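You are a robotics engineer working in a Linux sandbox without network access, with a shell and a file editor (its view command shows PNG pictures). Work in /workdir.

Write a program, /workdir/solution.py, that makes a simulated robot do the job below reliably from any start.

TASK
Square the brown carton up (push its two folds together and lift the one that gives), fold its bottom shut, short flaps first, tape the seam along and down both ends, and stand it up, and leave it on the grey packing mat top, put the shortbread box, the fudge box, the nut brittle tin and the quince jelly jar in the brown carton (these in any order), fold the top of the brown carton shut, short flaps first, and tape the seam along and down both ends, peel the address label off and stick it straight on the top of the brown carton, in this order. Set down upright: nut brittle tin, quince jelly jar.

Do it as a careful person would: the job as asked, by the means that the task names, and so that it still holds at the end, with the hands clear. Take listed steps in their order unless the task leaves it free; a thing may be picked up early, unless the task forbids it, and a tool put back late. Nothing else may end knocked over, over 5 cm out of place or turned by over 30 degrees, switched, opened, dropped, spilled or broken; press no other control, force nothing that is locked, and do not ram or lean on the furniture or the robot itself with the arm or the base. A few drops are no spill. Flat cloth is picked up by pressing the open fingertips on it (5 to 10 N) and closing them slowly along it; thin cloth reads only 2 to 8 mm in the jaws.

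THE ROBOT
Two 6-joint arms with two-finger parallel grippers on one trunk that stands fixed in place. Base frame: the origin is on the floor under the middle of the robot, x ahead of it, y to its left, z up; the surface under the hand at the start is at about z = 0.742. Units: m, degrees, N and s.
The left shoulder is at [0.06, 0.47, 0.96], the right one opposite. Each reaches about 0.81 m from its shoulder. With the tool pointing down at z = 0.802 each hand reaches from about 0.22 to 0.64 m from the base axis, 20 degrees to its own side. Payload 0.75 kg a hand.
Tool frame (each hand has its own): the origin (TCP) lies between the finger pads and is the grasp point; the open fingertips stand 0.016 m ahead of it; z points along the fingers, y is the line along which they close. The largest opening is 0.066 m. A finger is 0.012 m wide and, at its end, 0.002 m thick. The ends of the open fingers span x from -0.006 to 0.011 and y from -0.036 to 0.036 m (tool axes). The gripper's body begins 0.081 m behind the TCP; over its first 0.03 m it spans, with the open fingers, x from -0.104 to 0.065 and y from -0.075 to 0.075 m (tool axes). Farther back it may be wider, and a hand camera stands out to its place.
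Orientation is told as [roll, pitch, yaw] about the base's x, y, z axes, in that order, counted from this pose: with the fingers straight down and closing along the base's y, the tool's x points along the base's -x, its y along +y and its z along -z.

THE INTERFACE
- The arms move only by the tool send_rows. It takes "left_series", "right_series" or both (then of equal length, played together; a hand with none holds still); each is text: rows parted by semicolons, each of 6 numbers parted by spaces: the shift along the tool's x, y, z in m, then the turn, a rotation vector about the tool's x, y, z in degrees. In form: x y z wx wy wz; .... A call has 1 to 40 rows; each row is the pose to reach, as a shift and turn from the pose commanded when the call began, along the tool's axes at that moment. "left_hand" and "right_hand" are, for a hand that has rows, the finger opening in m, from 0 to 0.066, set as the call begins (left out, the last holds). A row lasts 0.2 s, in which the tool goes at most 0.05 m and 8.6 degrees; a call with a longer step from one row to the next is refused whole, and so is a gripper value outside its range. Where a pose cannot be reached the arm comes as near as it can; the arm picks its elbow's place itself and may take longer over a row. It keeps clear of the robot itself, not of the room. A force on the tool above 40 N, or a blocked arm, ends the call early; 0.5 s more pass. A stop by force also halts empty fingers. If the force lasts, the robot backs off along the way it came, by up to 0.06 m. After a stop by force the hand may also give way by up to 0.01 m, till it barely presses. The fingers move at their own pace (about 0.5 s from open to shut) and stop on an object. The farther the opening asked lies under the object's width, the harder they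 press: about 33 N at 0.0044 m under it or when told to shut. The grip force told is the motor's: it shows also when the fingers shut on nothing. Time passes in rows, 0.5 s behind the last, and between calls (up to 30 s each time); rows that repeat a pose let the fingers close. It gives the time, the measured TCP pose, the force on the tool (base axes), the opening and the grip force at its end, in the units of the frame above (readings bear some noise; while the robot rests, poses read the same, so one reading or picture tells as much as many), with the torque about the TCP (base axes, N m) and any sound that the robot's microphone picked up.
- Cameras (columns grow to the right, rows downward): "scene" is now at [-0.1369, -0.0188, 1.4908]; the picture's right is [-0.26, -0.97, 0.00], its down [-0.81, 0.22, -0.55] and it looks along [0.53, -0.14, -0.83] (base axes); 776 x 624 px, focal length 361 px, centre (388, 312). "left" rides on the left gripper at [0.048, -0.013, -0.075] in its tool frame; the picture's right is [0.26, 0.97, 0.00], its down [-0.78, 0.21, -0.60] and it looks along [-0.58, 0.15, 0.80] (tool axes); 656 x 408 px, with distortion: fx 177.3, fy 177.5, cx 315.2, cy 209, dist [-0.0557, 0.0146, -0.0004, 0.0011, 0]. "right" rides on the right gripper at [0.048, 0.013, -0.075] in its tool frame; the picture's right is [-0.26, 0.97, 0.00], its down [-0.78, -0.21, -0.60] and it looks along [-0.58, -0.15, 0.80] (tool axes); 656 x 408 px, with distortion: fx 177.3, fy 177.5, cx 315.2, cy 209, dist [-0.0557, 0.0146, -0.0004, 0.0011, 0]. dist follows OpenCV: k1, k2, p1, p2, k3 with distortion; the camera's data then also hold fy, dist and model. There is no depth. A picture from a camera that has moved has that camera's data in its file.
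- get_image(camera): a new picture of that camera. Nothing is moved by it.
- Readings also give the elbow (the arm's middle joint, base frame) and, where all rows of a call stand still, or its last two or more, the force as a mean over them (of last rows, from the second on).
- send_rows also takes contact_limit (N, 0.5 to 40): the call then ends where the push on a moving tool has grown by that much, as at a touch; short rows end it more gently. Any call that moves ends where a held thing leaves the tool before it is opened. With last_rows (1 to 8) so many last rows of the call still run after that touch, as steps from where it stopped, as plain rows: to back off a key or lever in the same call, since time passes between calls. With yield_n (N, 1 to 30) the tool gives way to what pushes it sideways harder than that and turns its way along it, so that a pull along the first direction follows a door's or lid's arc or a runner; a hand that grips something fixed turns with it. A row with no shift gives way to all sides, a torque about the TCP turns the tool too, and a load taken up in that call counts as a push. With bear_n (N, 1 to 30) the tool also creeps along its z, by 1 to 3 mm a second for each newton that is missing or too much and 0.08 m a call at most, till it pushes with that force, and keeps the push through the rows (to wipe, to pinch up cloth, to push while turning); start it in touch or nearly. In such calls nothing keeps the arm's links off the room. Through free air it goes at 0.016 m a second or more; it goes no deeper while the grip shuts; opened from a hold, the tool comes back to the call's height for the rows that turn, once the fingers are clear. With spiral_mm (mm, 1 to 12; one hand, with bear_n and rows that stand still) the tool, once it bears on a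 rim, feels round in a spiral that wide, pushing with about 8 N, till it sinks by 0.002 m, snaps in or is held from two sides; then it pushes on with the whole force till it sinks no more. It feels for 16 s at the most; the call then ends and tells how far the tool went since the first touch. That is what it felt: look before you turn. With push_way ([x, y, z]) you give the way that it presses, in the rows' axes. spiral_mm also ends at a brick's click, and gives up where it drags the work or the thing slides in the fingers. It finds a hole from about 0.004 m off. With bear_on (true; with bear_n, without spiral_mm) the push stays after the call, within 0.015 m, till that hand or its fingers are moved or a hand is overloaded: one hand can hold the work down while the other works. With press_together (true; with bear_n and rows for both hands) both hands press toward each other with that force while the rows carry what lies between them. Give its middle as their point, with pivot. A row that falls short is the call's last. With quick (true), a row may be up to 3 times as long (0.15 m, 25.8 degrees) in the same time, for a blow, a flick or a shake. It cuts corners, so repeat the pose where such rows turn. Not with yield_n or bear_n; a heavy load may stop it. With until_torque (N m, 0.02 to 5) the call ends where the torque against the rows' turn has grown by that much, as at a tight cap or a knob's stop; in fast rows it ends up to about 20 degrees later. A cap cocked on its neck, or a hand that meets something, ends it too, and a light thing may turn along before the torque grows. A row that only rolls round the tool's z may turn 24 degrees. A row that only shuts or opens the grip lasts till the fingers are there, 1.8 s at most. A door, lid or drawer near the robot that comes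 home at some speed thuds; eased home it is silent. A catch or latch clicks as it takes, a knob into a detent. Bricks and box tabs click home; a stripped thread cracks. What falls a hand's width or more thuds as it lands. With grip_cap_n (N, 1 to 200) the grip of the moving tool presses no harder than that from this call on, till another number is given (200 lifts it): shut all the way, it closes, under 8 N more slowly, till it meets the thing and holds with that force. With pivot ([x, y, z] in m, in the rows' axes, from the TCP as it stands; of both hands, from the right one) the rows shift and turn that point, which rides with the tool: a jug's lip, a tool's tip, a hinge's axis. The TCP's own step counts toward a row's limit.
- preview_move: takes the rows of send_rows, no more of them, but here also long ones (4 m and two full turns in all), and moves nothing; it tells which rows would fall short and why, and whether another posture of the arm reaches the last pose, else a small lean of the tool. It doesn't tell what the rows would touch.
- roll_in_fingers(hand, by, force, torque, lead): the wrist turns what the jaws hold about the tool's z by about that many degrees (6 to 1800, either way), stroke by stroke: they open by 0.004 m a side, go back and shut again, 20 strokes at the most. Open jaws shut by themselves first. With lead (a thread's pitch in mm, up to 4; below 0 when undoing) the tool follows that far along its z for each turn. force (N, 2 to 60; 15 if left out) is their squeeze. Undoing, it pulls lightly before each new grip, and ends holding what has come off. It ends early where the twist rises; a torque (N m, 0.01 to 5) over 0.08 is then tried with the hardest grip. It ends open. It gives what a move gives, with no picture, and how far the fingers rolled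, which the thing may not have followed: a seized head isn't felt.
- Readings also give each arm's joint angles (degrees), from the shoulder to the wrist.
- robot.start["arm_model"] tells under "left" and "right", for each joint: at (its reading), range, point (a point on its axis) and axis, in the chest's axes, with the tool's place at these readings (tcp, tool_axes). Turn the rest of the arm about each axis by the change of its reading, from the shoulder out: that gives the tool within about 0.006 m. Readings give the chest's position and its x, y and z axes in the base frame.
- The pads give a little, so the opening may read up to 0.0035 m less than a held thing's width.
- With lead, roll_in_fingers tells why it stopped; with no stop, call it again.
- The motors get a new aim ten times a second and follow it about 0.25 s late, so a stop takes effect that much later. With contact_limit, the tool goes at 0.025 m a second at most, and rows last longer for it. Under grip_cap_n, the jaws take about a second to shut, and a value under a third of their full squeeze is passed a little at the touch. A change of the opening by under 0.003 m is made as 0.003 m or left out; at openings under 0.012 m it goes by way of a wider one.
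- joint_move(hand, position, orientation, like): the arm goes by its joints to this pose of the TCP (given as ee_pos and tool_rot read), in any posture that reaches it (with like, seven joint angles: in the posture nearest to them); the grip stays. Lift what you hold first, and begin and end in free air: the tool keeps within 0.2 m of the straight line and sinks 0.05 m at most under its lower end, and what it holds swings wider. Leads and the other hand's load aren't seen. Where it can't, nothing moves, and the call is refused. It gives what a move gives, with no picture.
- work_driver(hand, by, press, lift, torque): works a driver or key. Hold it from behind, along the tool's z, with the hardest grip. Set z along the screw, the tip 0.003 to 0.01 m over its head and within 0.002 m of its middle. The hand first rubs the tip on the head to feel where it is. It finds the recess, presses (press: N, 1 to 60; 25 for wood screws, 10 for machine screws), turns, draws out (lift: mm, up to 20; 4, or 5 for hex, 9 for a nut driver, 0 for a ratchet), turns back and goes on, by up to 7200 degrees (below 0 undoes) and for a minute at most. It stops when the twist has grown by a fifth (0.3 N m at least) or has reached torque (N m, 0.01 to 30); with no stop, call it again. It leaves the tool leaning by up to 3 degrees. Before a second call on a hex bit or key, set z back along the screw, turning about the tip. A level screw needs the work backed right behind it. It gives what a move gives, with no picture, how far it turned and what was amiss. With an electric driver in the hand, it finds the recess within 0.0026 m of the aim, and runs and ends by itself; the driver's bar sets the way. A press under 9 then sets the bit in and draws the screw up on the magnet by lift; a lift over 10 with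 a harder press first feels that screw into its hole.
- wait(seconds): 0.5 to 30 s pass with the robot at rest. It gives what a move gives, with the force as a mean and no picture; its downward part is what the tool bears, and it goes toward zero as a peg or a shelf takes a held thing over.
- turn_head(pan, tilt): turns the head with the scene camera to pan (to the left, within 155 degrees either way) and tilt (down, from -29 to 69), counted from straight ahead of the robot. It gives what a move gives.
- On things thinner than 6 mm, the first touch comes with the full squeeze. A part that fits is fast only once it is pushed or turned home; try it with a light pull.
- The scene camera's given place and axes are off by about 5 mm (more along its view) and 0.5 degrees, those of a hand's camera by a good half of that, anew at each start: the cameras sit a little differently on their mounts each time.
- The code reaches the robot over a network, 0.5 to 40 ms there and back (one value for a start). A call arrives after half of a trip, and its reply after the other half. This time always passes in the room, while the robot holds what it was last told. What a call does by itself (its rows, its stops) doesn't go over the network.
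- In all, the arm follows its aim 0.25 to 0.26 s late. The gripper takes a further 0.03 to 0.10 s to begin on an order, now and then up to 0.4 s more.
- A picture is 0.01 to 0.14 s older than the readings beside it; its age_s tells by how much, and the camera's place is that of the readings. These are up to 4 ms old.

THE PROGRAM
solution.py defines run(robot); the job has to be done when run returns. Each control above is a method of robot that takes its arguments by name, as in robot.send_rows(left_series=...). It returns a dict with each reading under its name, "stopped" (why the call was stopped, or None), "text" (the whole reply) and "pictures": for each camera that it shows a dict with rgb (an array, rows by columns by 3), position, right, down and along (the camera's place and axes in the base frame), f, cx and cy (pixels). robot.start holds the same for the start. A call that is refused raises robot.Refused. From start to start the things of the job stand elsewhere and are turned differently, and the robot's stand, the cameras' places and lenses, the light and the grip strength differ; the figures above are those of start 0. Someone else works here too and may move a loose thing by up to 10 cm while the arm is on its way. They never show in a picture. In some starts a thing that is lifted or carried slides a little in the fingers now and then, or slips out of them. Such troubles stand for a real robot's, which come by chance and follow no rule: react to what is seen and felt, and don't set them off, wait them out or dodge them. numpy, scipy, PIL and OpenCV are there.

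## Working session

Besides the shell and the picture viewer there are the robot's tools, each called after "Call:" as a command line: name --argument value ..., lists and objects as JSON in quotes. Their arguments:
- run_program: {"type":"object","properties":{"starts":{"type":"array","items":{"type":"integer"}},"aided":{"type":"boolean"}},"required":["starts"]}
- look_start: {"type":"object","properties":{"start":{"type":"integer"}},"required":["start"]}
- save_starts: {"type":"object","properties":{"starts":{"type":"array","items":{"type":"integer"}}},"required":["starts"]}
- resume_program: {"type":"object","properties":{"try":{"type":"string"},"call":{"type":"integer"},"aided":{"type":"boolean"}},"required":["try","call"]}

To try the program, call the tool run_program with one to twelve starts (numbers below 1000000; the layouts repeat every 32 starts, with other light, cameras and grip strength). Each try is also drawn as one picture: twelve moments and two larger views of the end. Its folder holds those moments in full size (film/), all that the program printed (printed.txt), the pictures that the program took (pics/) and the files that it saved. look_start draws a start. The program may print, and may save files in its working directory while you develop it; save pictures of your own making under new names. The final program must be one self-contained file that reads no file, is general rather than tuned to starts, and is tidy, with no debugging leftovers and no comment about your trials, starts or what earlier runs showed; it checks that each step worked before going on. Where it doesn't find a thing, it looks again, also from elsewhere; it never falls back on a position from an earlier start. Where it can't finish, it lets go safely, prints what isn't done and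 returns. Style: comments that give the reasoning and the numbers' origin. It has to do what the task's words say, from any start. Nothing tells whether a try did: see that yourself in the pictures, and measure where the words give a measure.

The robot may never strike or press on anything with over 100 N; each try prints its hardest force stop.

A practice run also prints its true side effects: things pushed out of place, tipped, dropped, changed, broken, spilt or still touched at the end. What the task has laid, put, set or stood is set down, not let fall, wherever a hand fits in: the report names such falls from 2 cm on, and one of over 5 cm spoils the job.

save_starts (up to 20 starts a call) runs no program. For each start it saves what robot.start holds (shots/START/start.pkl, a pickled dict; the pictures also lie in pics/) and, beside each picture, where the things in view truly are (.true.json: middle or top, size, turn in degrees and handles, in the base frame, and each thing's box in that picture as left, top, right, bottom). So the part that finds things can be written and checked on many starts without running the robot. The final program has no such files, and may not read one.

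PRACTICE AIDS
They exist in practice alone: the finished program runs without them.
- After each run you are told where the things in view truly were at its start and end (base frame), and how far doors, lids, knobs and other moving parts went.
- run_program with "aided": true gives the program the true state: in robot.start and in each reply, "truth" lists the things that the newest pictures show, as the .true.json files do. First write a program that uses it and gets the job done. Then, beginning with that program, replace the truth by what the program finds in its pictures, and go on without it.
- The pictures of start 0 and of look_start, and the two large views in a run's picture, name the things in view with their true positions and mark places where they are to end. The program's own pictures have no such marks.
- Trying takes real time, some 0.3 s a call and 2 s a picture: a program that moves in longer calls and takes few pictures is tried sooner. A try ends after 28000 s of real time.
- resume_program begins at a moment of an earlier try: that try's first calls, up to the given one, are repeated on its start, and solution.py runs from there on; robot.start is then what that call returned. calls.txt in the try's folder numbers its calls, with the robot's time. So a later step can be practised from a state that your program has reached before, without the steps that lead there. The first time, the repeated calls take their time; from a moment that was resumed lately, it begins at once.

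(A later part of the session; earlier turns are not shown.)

View /workdir/tmp/m.png

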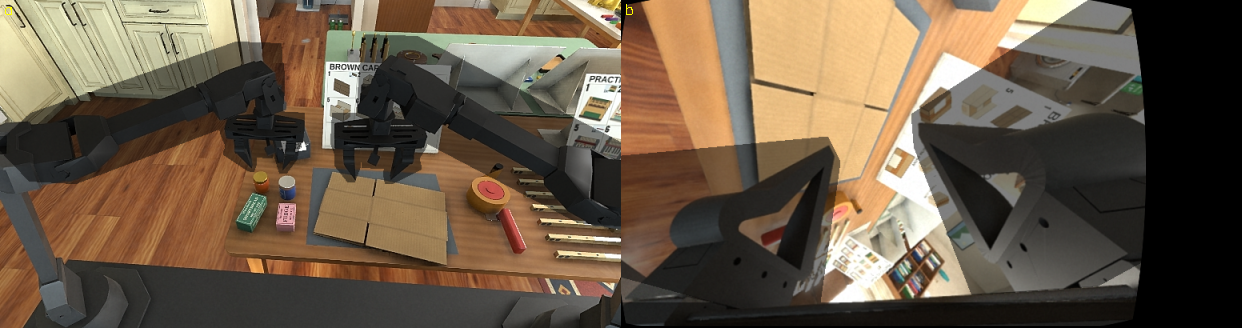

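```bash
cd /workdir; ls; ls dev tmp | head -120; wc -l dev/*.py
```

```text
__pycache__
dev
lg
mk
pics
runs
shots
solution.py
start0
tmp
dev:
base.py
carton.py
dbg.py
e1.py
e10.py
e11.py
e12.py
e13.py
e14.py
e15.py
e16.py
e17.py
e18.py
e19.py
e2.py
e3.py
e4.py
e5.py
e6.py
e7.py
e8.py
e9.py
fake.py
job1.py
job2.py
job3.py
kin.py
lib0.py
see.py

tmp:
L.py
S.py
a.png
an1.py
an2.py
an3.py
an4.py
b.png
c_left00.png
c_left01.png
c_left02.png
c_left03.png
c_left04.png
c_left05.png
c_left06.png
c_left07.png
c_left08.png
c_left09.png
c_left10.png
c_left11.png
c_left12.png
c_left13.png
c_left14.png
c_left15.png
c_left16.png
c_left17.png
c_left18.png
c_left19.png
c_left20.png
c_left21.png
c_right00.png
c_right01.png
c_right02.png
c_right03.png
c_right04.png
c_right05.png
c_right06.png
c_right07.png
c_right08.png
c_right09.png
c_right10.png
c_right11.png
c_right12.png
c_right13.png
c_right14.png
c_right15.png
c_right16.png
c_right17.png
c_right18.png
c_right19.png
c_right20.png
c_right21.png
cal.pkl
cal1.py
cal2.py
col1.py
fake
gun1.py
k1.py
k2.py
k3.py
k4.py
k5.py
lay.png
lay.py
log.txt
m.png
mask_left.png
mask_right.png
mont.py
s1.py
t1.py
tile.py
   528 dev/base.py
    89 dev/carton.py
   123 dev/dbg.py
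    16 dev/e1.py
    15 dev/e10.py
    20 dev/e11.py
    10 dev/e12.py
    10 dev/e13.py
    12 dev/e14.py
    26 dev/e15.py
    22 dev/e16.py
    28 dev/e17.py
    14 dev/e18.py
    24 dev/e19.py
    11 dev/e2.py
    20 dev/e3.py
    33 dev/e4.py
    24 dev/e5.py
    61 dev/e6.py
    56 dev/e7.py
    37 dev/e8.py
    40 dev/e9.py
    41 dev/fake.py
   286 dev/job1.py
    55 dev/job2.py
    75 dev/job3.py
    34 dev/kin.py
    83 dev/lib0.py
   212 dev/see.py
  2005 total
```

```bash
cd /workdir; cat dev/base.py
```

```text
import math
import re
from itertools import product

import cv2
import numpy as np
from scipy.ndimage import map_coordinates
from scipy.optimize import least_squares
from scipy.spatial.distance import cdist
from scipy.spatial.transform import Rotation


# ---------------------------------------------------------------- geometry

def vec(*v):
    return np.array(v, float)


EX, EY, EZ = np.eye(3)
DOWN = np.diag([-1.0, 1.0, -1.0])  # the tool's axes at roll = pitch = yaw = 0


def unit(v):
    return np.asarray(v, float) / np.linalg.norm(v)


def cos(deg):
    return math.cos(math.radians(deg))


def sin(deg):
    return math.sin(math.radians(deg))


def wrap(deg, period=360.0):
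    return (deg + period / 2) % period - period / 2


def rx(deg):
    c, s = cos(deg), sin(deg)
    return np.array([[1, 0, 0], [0, c, -s], [0, s, c]])


def ry(deg):
    c, s = cos(deg), sin(deg)
    return np.array([[c, 0, s], [0, 1, 0], [-s, 0, c]])


def rz(deg):
    c, s = cos(deg), sin(deg)
    return np.array([[c, -s, 0], [s, c, 0], [0, 0, 1]])


def turn(rotvec):
    return Rotation.from_rotvec(rotvec, degrees=True).as_matrix()


def turn_between(Ra, Rb):
    """Rotation vector (degrees, in Ra's axes) that takes Ra to Rb."""
    return Rotation.from_matrix(Ra.T @ Rb).as_rotvec(degrees=True)


def from_rpy(rpy):
    return rz(rpy[2]) @ ry(rpy[1]) @ rx(rpy[0]) @ DOWN


def to_rpy(R):
    return Rotation.from_matrix(R @ DOWN).as_euler("xyz", degrees=True)


def heading(v):
    return math.degrees(math.atan2(v[1], v[0]))


def aim(azimuth, tilt, roll=0.0):
    """Tool axes with the fingers leaning `tilt` out of the vertical toward `azimuth`.

    At roll 0 the jaws close level and the tall camera bracket (tool -x) is on the upper side.
    """
    return rz(azimuth) @ ry(-tilt) @ DOWN @ rz(roll)


def flat(azimuth):
    return vec(cos(azimuth), sin(azimuth), 0)


def tool(pointing, closing, bracket):
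    """Tool axes from the fingers' direction, the jaws' line and the side for the tall bracket."""
    z = unit(pointing)
    x = unit(np.cross(closing, z))
    x = -x if x @ bracket > 0 else x
    return np.column_stack([x, np.cross(z, x), z])


def fingertip(y=0.0):
    """The end of a finger that stands `y` beside the tool's middle, in tool axes."""
    return vec(0.002, y, 0.016)


def edgewise(azimuth, tilt, side):
    """As aim(), with one finger under the other and the bracket to the left (side 1) or right."""
    return aim(azimuth, tilt, -90 * side)


def lower_tip(R, opening):
    return fingertip(-np.sign(R[2, 1]) * (opening / 2 + 0.002))


def put(point, R, part):
    """TCP pose that puts `part` (a point in tool axes) at `point`."""
    return np.asarray(point, float) - R @ part, R


def relative(frame, pose):
    return frame[1].T @ (pose[0] - frame[0]), frame[1].T @ pose[1]


def placed(frame, pose):
    return frame[0] + frame[1] @ pose[0], frame[1] @ pose[1]


def nudged(pose, by):
    """A pose shifted (m) and turned (degrees) along its own axes by six numbers."""
    return placed(pose, (by[:3], turn(by[3:])))


# ---------------------------------------------------------------- arm model
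# Link lengths and joint ranges are those of robot.start["arm_model"].

HANDS = ("left", "right")
SHOULDER = {"left": vec(0.06, 0.47, 0.96), "right": vec(0.06, -0.47, 0.96)}
SENSE = {"left": vec(-1, 1, 1, -1, 1, -1), "right": np.ones(6)}
UPPER_ARM, FOREARM, WRIST_TO_TCP = math.hypot(0.3, 0.06), 0.3, 0.2
ELBOW_KINK = math.degrees(math.atan2(0.06, 0.3))
JOINT_LOW, JOINT_HIGH = vec(-165, -100, 5, -165, -100, -165), vec(165, 70, 170, 165, 122, 165)


def links(hand, q):
    """Elbow, wrist and TCP positions and the tool's axes at the joint angles q."""
    q = q * SENSE[hand]
    elbow = SHOULDER[hand] + (rz(q[0]) @ ry(q[1] + ELBOW_KINK))[:, 2] * UPPER_ARM
    R = rz(q[0]) @ ry(q[1] + q[2])
    wrist = elbow + R[:, 2] * FOREARM
    R = R @ rz(q[3]) @ ry(q[4]) @ rz(q[5])
    return elbow, wrist, wrist + R[:, 2] * WRIST_TO_TCP, R


def solve_joints(hand, p, R, near=None):
    """Joint angles for a TCP pose, in the posture nearest to `near`; None out of reach."""
    d = p - R[:, 2] * WRIST_TO_TCP - SHOULDER[hand]
    c = (d @ d - UPPER_ARM ** 2 - FOREARM ** 2) / (2 * UPPER_ARM * FOREARM)
    if abs(c) > 1:
        return None
    bend = math.acos(c)
    lean = math.atan2(math.hypot(d[0], d[1]), d[2])
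    lean -= math.atan2(FOREARM * math.sin(bend), UPPER_ARM + FOREARM * c)
    arm = [heading(d), math.degrees(lean) - ELBOW_KINK, math.degrees(bend) + ELBOW_KINK]
    W = (rz(arm[0]) @ ry(arm[1] + arm[2])).T @ R
    pitch = math.degrees(math.acos(min(1.0, max(-1.0, W[2, 2]))))
    both = [vec(*arm, heading(s * W[:, 2]), s * pitch, heading([-s * W[2, 0], s * W[2, 1]])) * SENSE[hand]
            for s in (1, -1)]
    if near is None:
        return both[0]
    return min((near + wrap(q - near) for q in both), key=lambda q: np.abs(q - near).sum())


def joint_margin(q):
    return -180.0 if q is None else min((q - JOINT_LOW).min(), (JOINT_HIGH - q).min())


def joint_lag(hand, q, way):
    """How far (degrees) each joint rests from its command after it has moved `way` (-1 to 1).

    A soft joint sags with the weight that it bears and trails by its friction, which grows
    with that weight too. The factors are a least-squares fit to free moves of these arms.
    """
    elbow, wrist, _, R = links(hand, q)
    a = q * SENSE[hand]
    lift_axis = rz(a[0])[:, 1]
    pitch_axis = (rz(a[0]) @ ry(a[1] + a[2]) @ rz(a[3]))[:, 1]
    gripper = wrist + R[:, 2] * 0.1
    shoulder = np.cross(EZ, gripper + 0.6 * wrist + 1.2 * elbow - 2.8 * SHOULDER[hand]) @ lift_axis
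    moment = np.cross(EZ, gripper - wrist)
    roll, pitch = moment @ unit(wrist - elbow) * SENSE[hand][3], moment @ pitch_axis
    sag = vec(0, 0.16 + 0.9 * shoulder, 0.53, 5.5 * roll, 2.9 * pitch - 0.07, 0.05)
    friction = vec(0.1, 0.22 + 0.62 * abs(shoulder), 0.5, 0.12 + 2.2 * abs(roll), 0.24, 0.16)
    return sag - friction * way


STIFFNESS = vec(86, 530, 454, 21, 74, 21)  # N m a radian, from how far the joints give under a push


def joint_give(hand, q, force, point):
    """How far (degrees) the joints' command must lead for `point` to push with `force`."""
    elbow, wrist, _, R = links(hand, q)
    a = q * SENSE[hand]
    forearm = rz(a[0]) @ ry(a[1] + a[2])
    axes = np.array([EZ, forearm[:, 1], forearm[:, 1], forearm[:, 2], (forearm @ rz(a[3]))[:, 1], R[:, 2]])
    levers = point - np.array([SHOULDER[hand], SHOULDER[hand], elbow, wrist, wrist, wrist])
    return np.degrees((np.cross(levers, force) * axes).sum(axis=1) / STIFFNESS) * SENSE[hand]


# ---------------------------------------------------------------- choosing routes

TABLE, MAT = 0.740, 0.741
PLATE_EDGE, PLATE_TOP = 0.18, 0.83  # the robot's own base plate
# Outline of the gripper in tool axes: its rail, the hand camera, the tall bracket, the fingers' roots.
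GRIPPER = np.array(
    [(x, y, z) for z in (-0.081, -0.111) for x in (-0.018, 0.018) for y in np.linspace(-0.075, 0.075, 7)]
    + [(x, y, z) for y in (-0.025, 0.025) for x, z in
       ((0.065, -0.075), (0.065, -0.1), (0.04, -0.075), (-0.045, -0.115), (-0.075, -0.112), (-0.104, -0.102), (-0.112, -0.13))])


def outline(p, R):
    return p + GRIPPER @ R.T


def outside(*beyond):
    """Distance from a solid, given how far a point lies beyond each of its sides."""
    beyond = np.array(beyond)
    return np.linalg.norm(np.maximum(beyond, 0), axis=0) + np.minimum(beyond.max(axis=0), 0)


# An obstacle is a function that gives the distance of points from it.
def table(points):
    return np.minimum(points[:, 2] - TABLE, outside(points[:, 0] - PLATE_EDGE, points[:, 2] - PLATE_TOP))


def post(x, y, radius, top):
    return lambda points: outside(np.hypot(*(points[:, :2] - (x, y)).T) - radius, points[:, 2] - top)


def other_hand(*poses):
    cloud = np.vstack([outline(*pose) for pose in poses])
    return lambda points: cdist(points, cloud).min(axis=1) - 0.025


def clearance(poses, obstacles):
    """Room (m) around the gripper and around the wrist's motors, a ball of 0.06."""
    points = np.vstack([outline(*pose) for pose in poses])
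    wrists = np.array([p - R[:, 2] * WRIST_TO_TCP for p, R in poses])
    return min(min(solid(points).min(), solid(wrists).min() - 0.06) for solid in (table, *obstacles))


def rate_route(hand, poses, obstacles=(), start=None, least=-180.0):
    """How much room a route leaves (degrees in the joints, mm around the gripper), and its first posture."""
    best = (least, None)
    poses = [pose[:2] for pose in poses]
    if any(solve_joints(hand, *pose) is None for pose in poses):
        return best
    poses = poses[:1] + [pose for a, b in zip(poses, poses[1:]) for pose in between(a, b, steps_between(a, b, 0.05, 12))]
    room = 1000 * clearance(poses, obstacles)
    q = solve_joints(hand, *poses[0])
    for first in [start] if start is not None else (q, wrap(q * vec(1, 1, 1, 1, -1, 1) + vec(0, 0, 0, 180, 0, 180))):
        margin, last = room, first
        for pose in poses:
            q = solve_joints(hand, *pose, last)
            # Near its straight posture the wrist would have to whirl round: no more than 35 degrees a step.
            margin = min(margin, joint_margin(q), 0 if q is None else 35 - np.abs(q - last).max())
            if margin <= best[0]:
                break
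            last = q
        else:
            best = (margin, first)
    return best


def choose(hand, route, options, obstacles=(), enough=10, start=None):
    """The first option whose route leaves enough room, else the roomiest; and its first posture."""
    best = (-180.0, None, None)
    for option in options:
        margin, q = rate_route(hand, route(*option), obstacles, start, best[0])
        if margin > best[0]:
            best = (margin, option, q)
        if margin >= enough:
            break
    note("choose", hand, route.__name__, best, route, obstacles)
    if best[0] < -3:
        raise Stuck("the %s hand has no way to %s" % (hand, route.__name__.replace("_", " ")))
    return best[1:]


# ---------------------------------------------------------------- moving

NO_PUSH = np.zeros((2, 3))


def pushing(pose, force, part=fingertip()):
    """A pose at which `part` of the tool pushes with `force` (N, base axes)."""
    return pose[0], pose[1], np.array([pose[1].T @ force, part])


class Stuck(Exception):
    """A step that did not work and cannot be tried again."""


class Arm:
    """What is wanted of one arm (goal) and what the robot was last told (command)."""

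    def __init__(self, hand):
        self.hand = hand
        self.goal = self.command = self.q = None
        self.push = NO_PUSH
        self.way = np.zeros(6)    # the way in which each joint last moved
        self.trim = np.zeros(3)   # what the lag model misses at this place
        self.error = np.zeros(9)  # true minus read: six joint angles and the shoulder's place

    def truly(self, pose, q):
        """The true pose of something on the hand, from its read pose and the read joints."""
        p, R = placed(links(self.hand, q + self.error[:6])[2:], relative(links(self.hand, q)[2:], pose))
        return p + self.error[6:], R

    def joints_for(self, p, R, near):
        q = solve_joints(self.hand, p - self.error[6:], R, near)
        return None if q is None else q - self.error[:6]

    def row(self, p, R, push=NO_PUSH):
        """Take the next goal; return the command that brings the soft arm there.

        With `push` (a force and a point, in tool axes) it also leans on what it touches there.
        """
        q = self.joints_for(p + self.trim, R, self.q)
        if joint_margin(q) < min(0.0, joint_margin(self.q)) - 0.5:
            raise Stuck("the %s hand cannot reach %s %s" % (self.hand, np.round(p, 3), q if q is None else q.round()))
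        self.goal, self.push = (p, R), push
        self.way = np.clip(self.way + (q - self.q) / 0.15, -1, 1)
        self.q = q
        lead = joint_give(self.hand, q, R @ push[0], p + R @ push[1])
        return links(self.hand, q + lead - joint_lag(self.hand, q, self.way))[2:]


class Body:
    """Both arms and the head. Poses are (position, axes); None keeps what is there."""

    def __init__(self, robot):
        self.robot = robot
        self.now = robot.start
        self.arm = {hand: Arm(hand) for hand in HANDS}
        self.holding = False  # whether a thing that leaves the fingers matters just now
        self.take_over(HANDS)

    def take_over(self, hands):
        """After a stop the robot holds the measured pose: go on from there."""
        for hand in hands:
            arm = self.arm[hand]
            arm.q, arm.way, arm.trim = self.joints(hand), np.zeros(6), np.zeros(3)
            arm.command = arm.row(*self.pose(hand))

    def pose(self, hand):
        read = vec(*self.now[hand + "_ee_pos"]), from_rpy(self.now[hand + "_tool_rot"])
        return self.arm[hand].truly(read, self.joints(hand))

    def goal(self, hand):
        return self.arm[hand].goal

    def joints(self, hand):
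        return np.delete(self.now[hand + "_joint angles"], 2)

    def where(self, hand, part):
        p, R = self.pose(hand)
        return p + R @ part

    def lag(self, hand):
        """Measured minus wanted position: what the hand touches pushes it this way."""
        return self.pose(hand)[0] - self.goal(hand)[0]

    def opening(self, hand):
        return self.now[hand + "_opening"]

    def send(self, goals, jaws, options, stumbles=3):
        """Play equally long lists of goals; False if a force or a lost hold stopped the robot."""
        rows, source = {hand: [] for hand in goals}, []
        last = {hand: self.arm[hand].command for hand in goals}
        for index, poses in enumerate(zip(*goals.values())):
            new = {hand: self.arm[hand].row(*pose) for hand, pose in zip(goals, poses)}
            parts = max(steps_between(last[hand], new[hand], 0.048, 8.3) for hand in goals)
            for hand in goals:
                rows[hand] += between(last[hand], new[hand], parts)
            source += [index] * parts
            last = new
        for first in range(0, len(source), 40):
            call = {hand + "_hand": float(width) for hand, width in jaws.items()}
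            for hand in goals:
                p0, R0 = self.arm[hand].command
                chunk = rows[hand][first:first + 40]
                call[hand + "_series"] = ";".join(
                    " ".join("%.6f" % v for v in (*(R0.T @ (p - p0)), *turn_between(R0, R))) for p, R in chunk)
                self.arm[hand].command = chunk[-1]
            self.now = self.robot.send_rows(**call, **options)
            # A row that falls a little short, or a thing that only brushed both fingers, is no reason to give up.
            stumble = re.search(r"out of reach.*?row (\d+)", self.now["text"])
            if not self.holding and "left the tool" in (self.now["stopped"] or ""):
                stumble = re.search(r"row (\d+)", self.now["stopped"])
            if stumble or self.now["stopped"]:
                self.take_over(goals)
                if not stumble:
                    return False
                if not stumbles:
                    raise Stuck("a move keeps falling short")
                reached = source[min(first + int(stumble[1]), len(source) - 1)]
                return self.send({hand: goals[hand][reached:] for hand in goals}, jaws, options, stumbles - 1)
        return True

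    def move_both(self, waypoints, jaws=None, step=0.035, swing=6.5, **options):
        """Straight lines through waypoints ({hand: pose}), the hands in step with each other."""
        jaws = jaws or {}
        at = {hand: self.goal(hand) for hand in HANDS if hand in jaws or any(hand in w for w in waypoints)}
        goals = {hand: [] for hand in at}
        for waypoint in waypoints:
            to = {}
            for hand, (p0, R0) in at.items():
                p, R = waypoint.get(hand, (None, None))[:2]
                to[hand] = (p0 if p is None else np.asarray(p, float), R0 if R is None else R)
            pushes = {hand: (waypoint[hand][2:] or (NO_PUSH,))[0] if hand in waypoint else self.arm[hand].push for hand in at}
            parts = max(max(steps_between(at[hand], to[hand], step, swing),
                            math.ceil(np.linalg.norm(pushes[hand][0] - self.arm[hand].push[0]) / 2)) for hand in at)
            for hand in at:
                ramp = np.linspace(self.arm[hand].push, pushes[hand], parts + 1)[1:]
                goals[hand] += [(*pose, push) for pose, push in zip(between(at[hand], to[hand], parts), ramp)]
                self.arm[hand].push = pushes[hand]
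            at = to
        return self.send(goals, jaws, options)

    def move(self, hand, *poses, jaws=None, **options):
        return self.move_both([{hand: pose} for pose in poses], None if jaws is None else {hand: jaws}, **options)

    def shift(self, hand, by, **options):
        return self.move(hand, (self.goal(hand)[0] + by, None), **options)

    def grip(self, hand, width, **options):
        return self.move(hand, (None, None), (None, None), jaws=width, **options)

    def settle(self, *hands, within=0.0015):
        """In free air: trim away the last millimetres between reading and goal."""
        for _ in range(3):
            off = [hand for hand in hands if np.linalg.norm(self.lag(hand)) > within]
            if not off:
                return
            for hand in off:
                self.arm[hand].trim = np.clip(self.arm[hand].trim - 0.8 * self.lag(hand), -0.015, 0.015)
            self.move_both([{hand: (None, None) for hand in off}])

    def follow(self, waypoints, most=0.035, **options):
        """Go through waypoints against a springy load, leaning on by what the hands lag after each."""
        for waypoint in waypoints:
            if not self.move_both([waypoint], **options):
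                return False
            for hand in waypoint:
                trim = self.arm[hand].trim - 0.8 * self.lag(hand)
                self.arm[hand].trim = trim * min(1.0, most / np.linalg.norm(trim))
            show(self, 'follow')
        return True

    def relax(self, *hands):
        """The next move no longer leans on anything."""
        for hand in hands:
            self.arm[hand].trim = np.zeros(3)

    def jump(self, hand, p, R, like=None):
        """Go by the joints. This also makes the robot's command exactly known again."""
        arm = self.arm[hand]
        q = arm.joints_for(p, R, arm.q if like is None else like)
        if joint_margin(q) < -8:
            raise Stuck("the %s hand cannot reach %s %s" % (hand, np.round(p, 3), q if q is None else q.round()))
        # A long way may be refused whole: then go by way of the joints' halfway angles, wrist raised.
        halfway = (arm.q + q) / 2
        halfway[1:3] = np.minimum(halfway[1:3], (0, 100))
        if not (self.by_joints(hand, q) or self.by_joints(hand, halfway) and self.by_joints(hand, q)):
            raise Stuck("the %s arm finds no way to %s" % (hand, np.round(p, 3)))

    def by_joints(self, hand, q):
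        p, R = links(hand, q)[2:]
        try:
            self.now = self.robot.joint_move(hand=hand, position=p.tolist(), orientation=to_rpy(R).tolist(),
                                             like=np.insert(q, 2, 0.0).tolist())
        except self.robot.Refused as e:
            note("refused", hand, self.arm[hand].q.round(), q.round(), str(e)[:300])
            return False
        arm = self.arm[hand]
        arm.goal, arm.command = arm.truly((p, R), q), (p, R)
        arm.q, arm.way, arm.trim, arm.push = q, np.zeros(6), np.zeros(3), NO_PUSH
        if self.now["stopped"]:
            self.take_over([hand])
        return not self.now["stopped"]

    def force(self, hand):
        return vec(*self.now[hand + "_wrist_force"])

    def press(self, hand, way, most, give=0.009):
        """Creep along `way` until the hand stays `give` behind or bears 18 N; False if nothing is met.

        Friction alone leaves a hand up to 5 mm behind and shows as up to 12 N, so less proves nothing.
        """
        for _ in range(math.ceil(most / 0.004)):
            if not self.shift(hand, 0.004 * way):
                return True
            if -self.lag(hand) @ way > give or -self.force(hand) @ way > 18:
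                return True
        return False

    def glide(self, hand, by, step=0.005):
        """Move level in short steps, trimming the height after each: good to about a millimetre."""
        parts = math.ceil(np.linalg.norm(by) / step)
        for part in range(parts):
            if not self.shift(hand, by / parts):
                return False
            note('glide', np.round(self.lag(hand) * 1000, 1))
            if part:
                self.arm[hand].trim = self.arm[hand].trim - 0.6 * self.lag(hand)[2] * EZ
        return True

    def wait(self, seconds):
        self.now = self.robot.wait(seconds=seconds)

    def picture(self, camera):
        return self.robot.get_image(camera=camera)["pictures"][camera]


def steps_between(a, b, step, swing):
    return max(1, math.ceil(max(np.linalg.norm(b[0] - a[0]) / step,
                                np.linalg.norm(turn_between(a[1], b[1])) / swing)))


def between(a, b, parts):
    w = turn_between(a[1], b[1])
    return [(a[0] + (b[0] - a[0]) * t, a[1] @ turn(w * t)) for t in np.arange(1, parts + 1) / parts]
```

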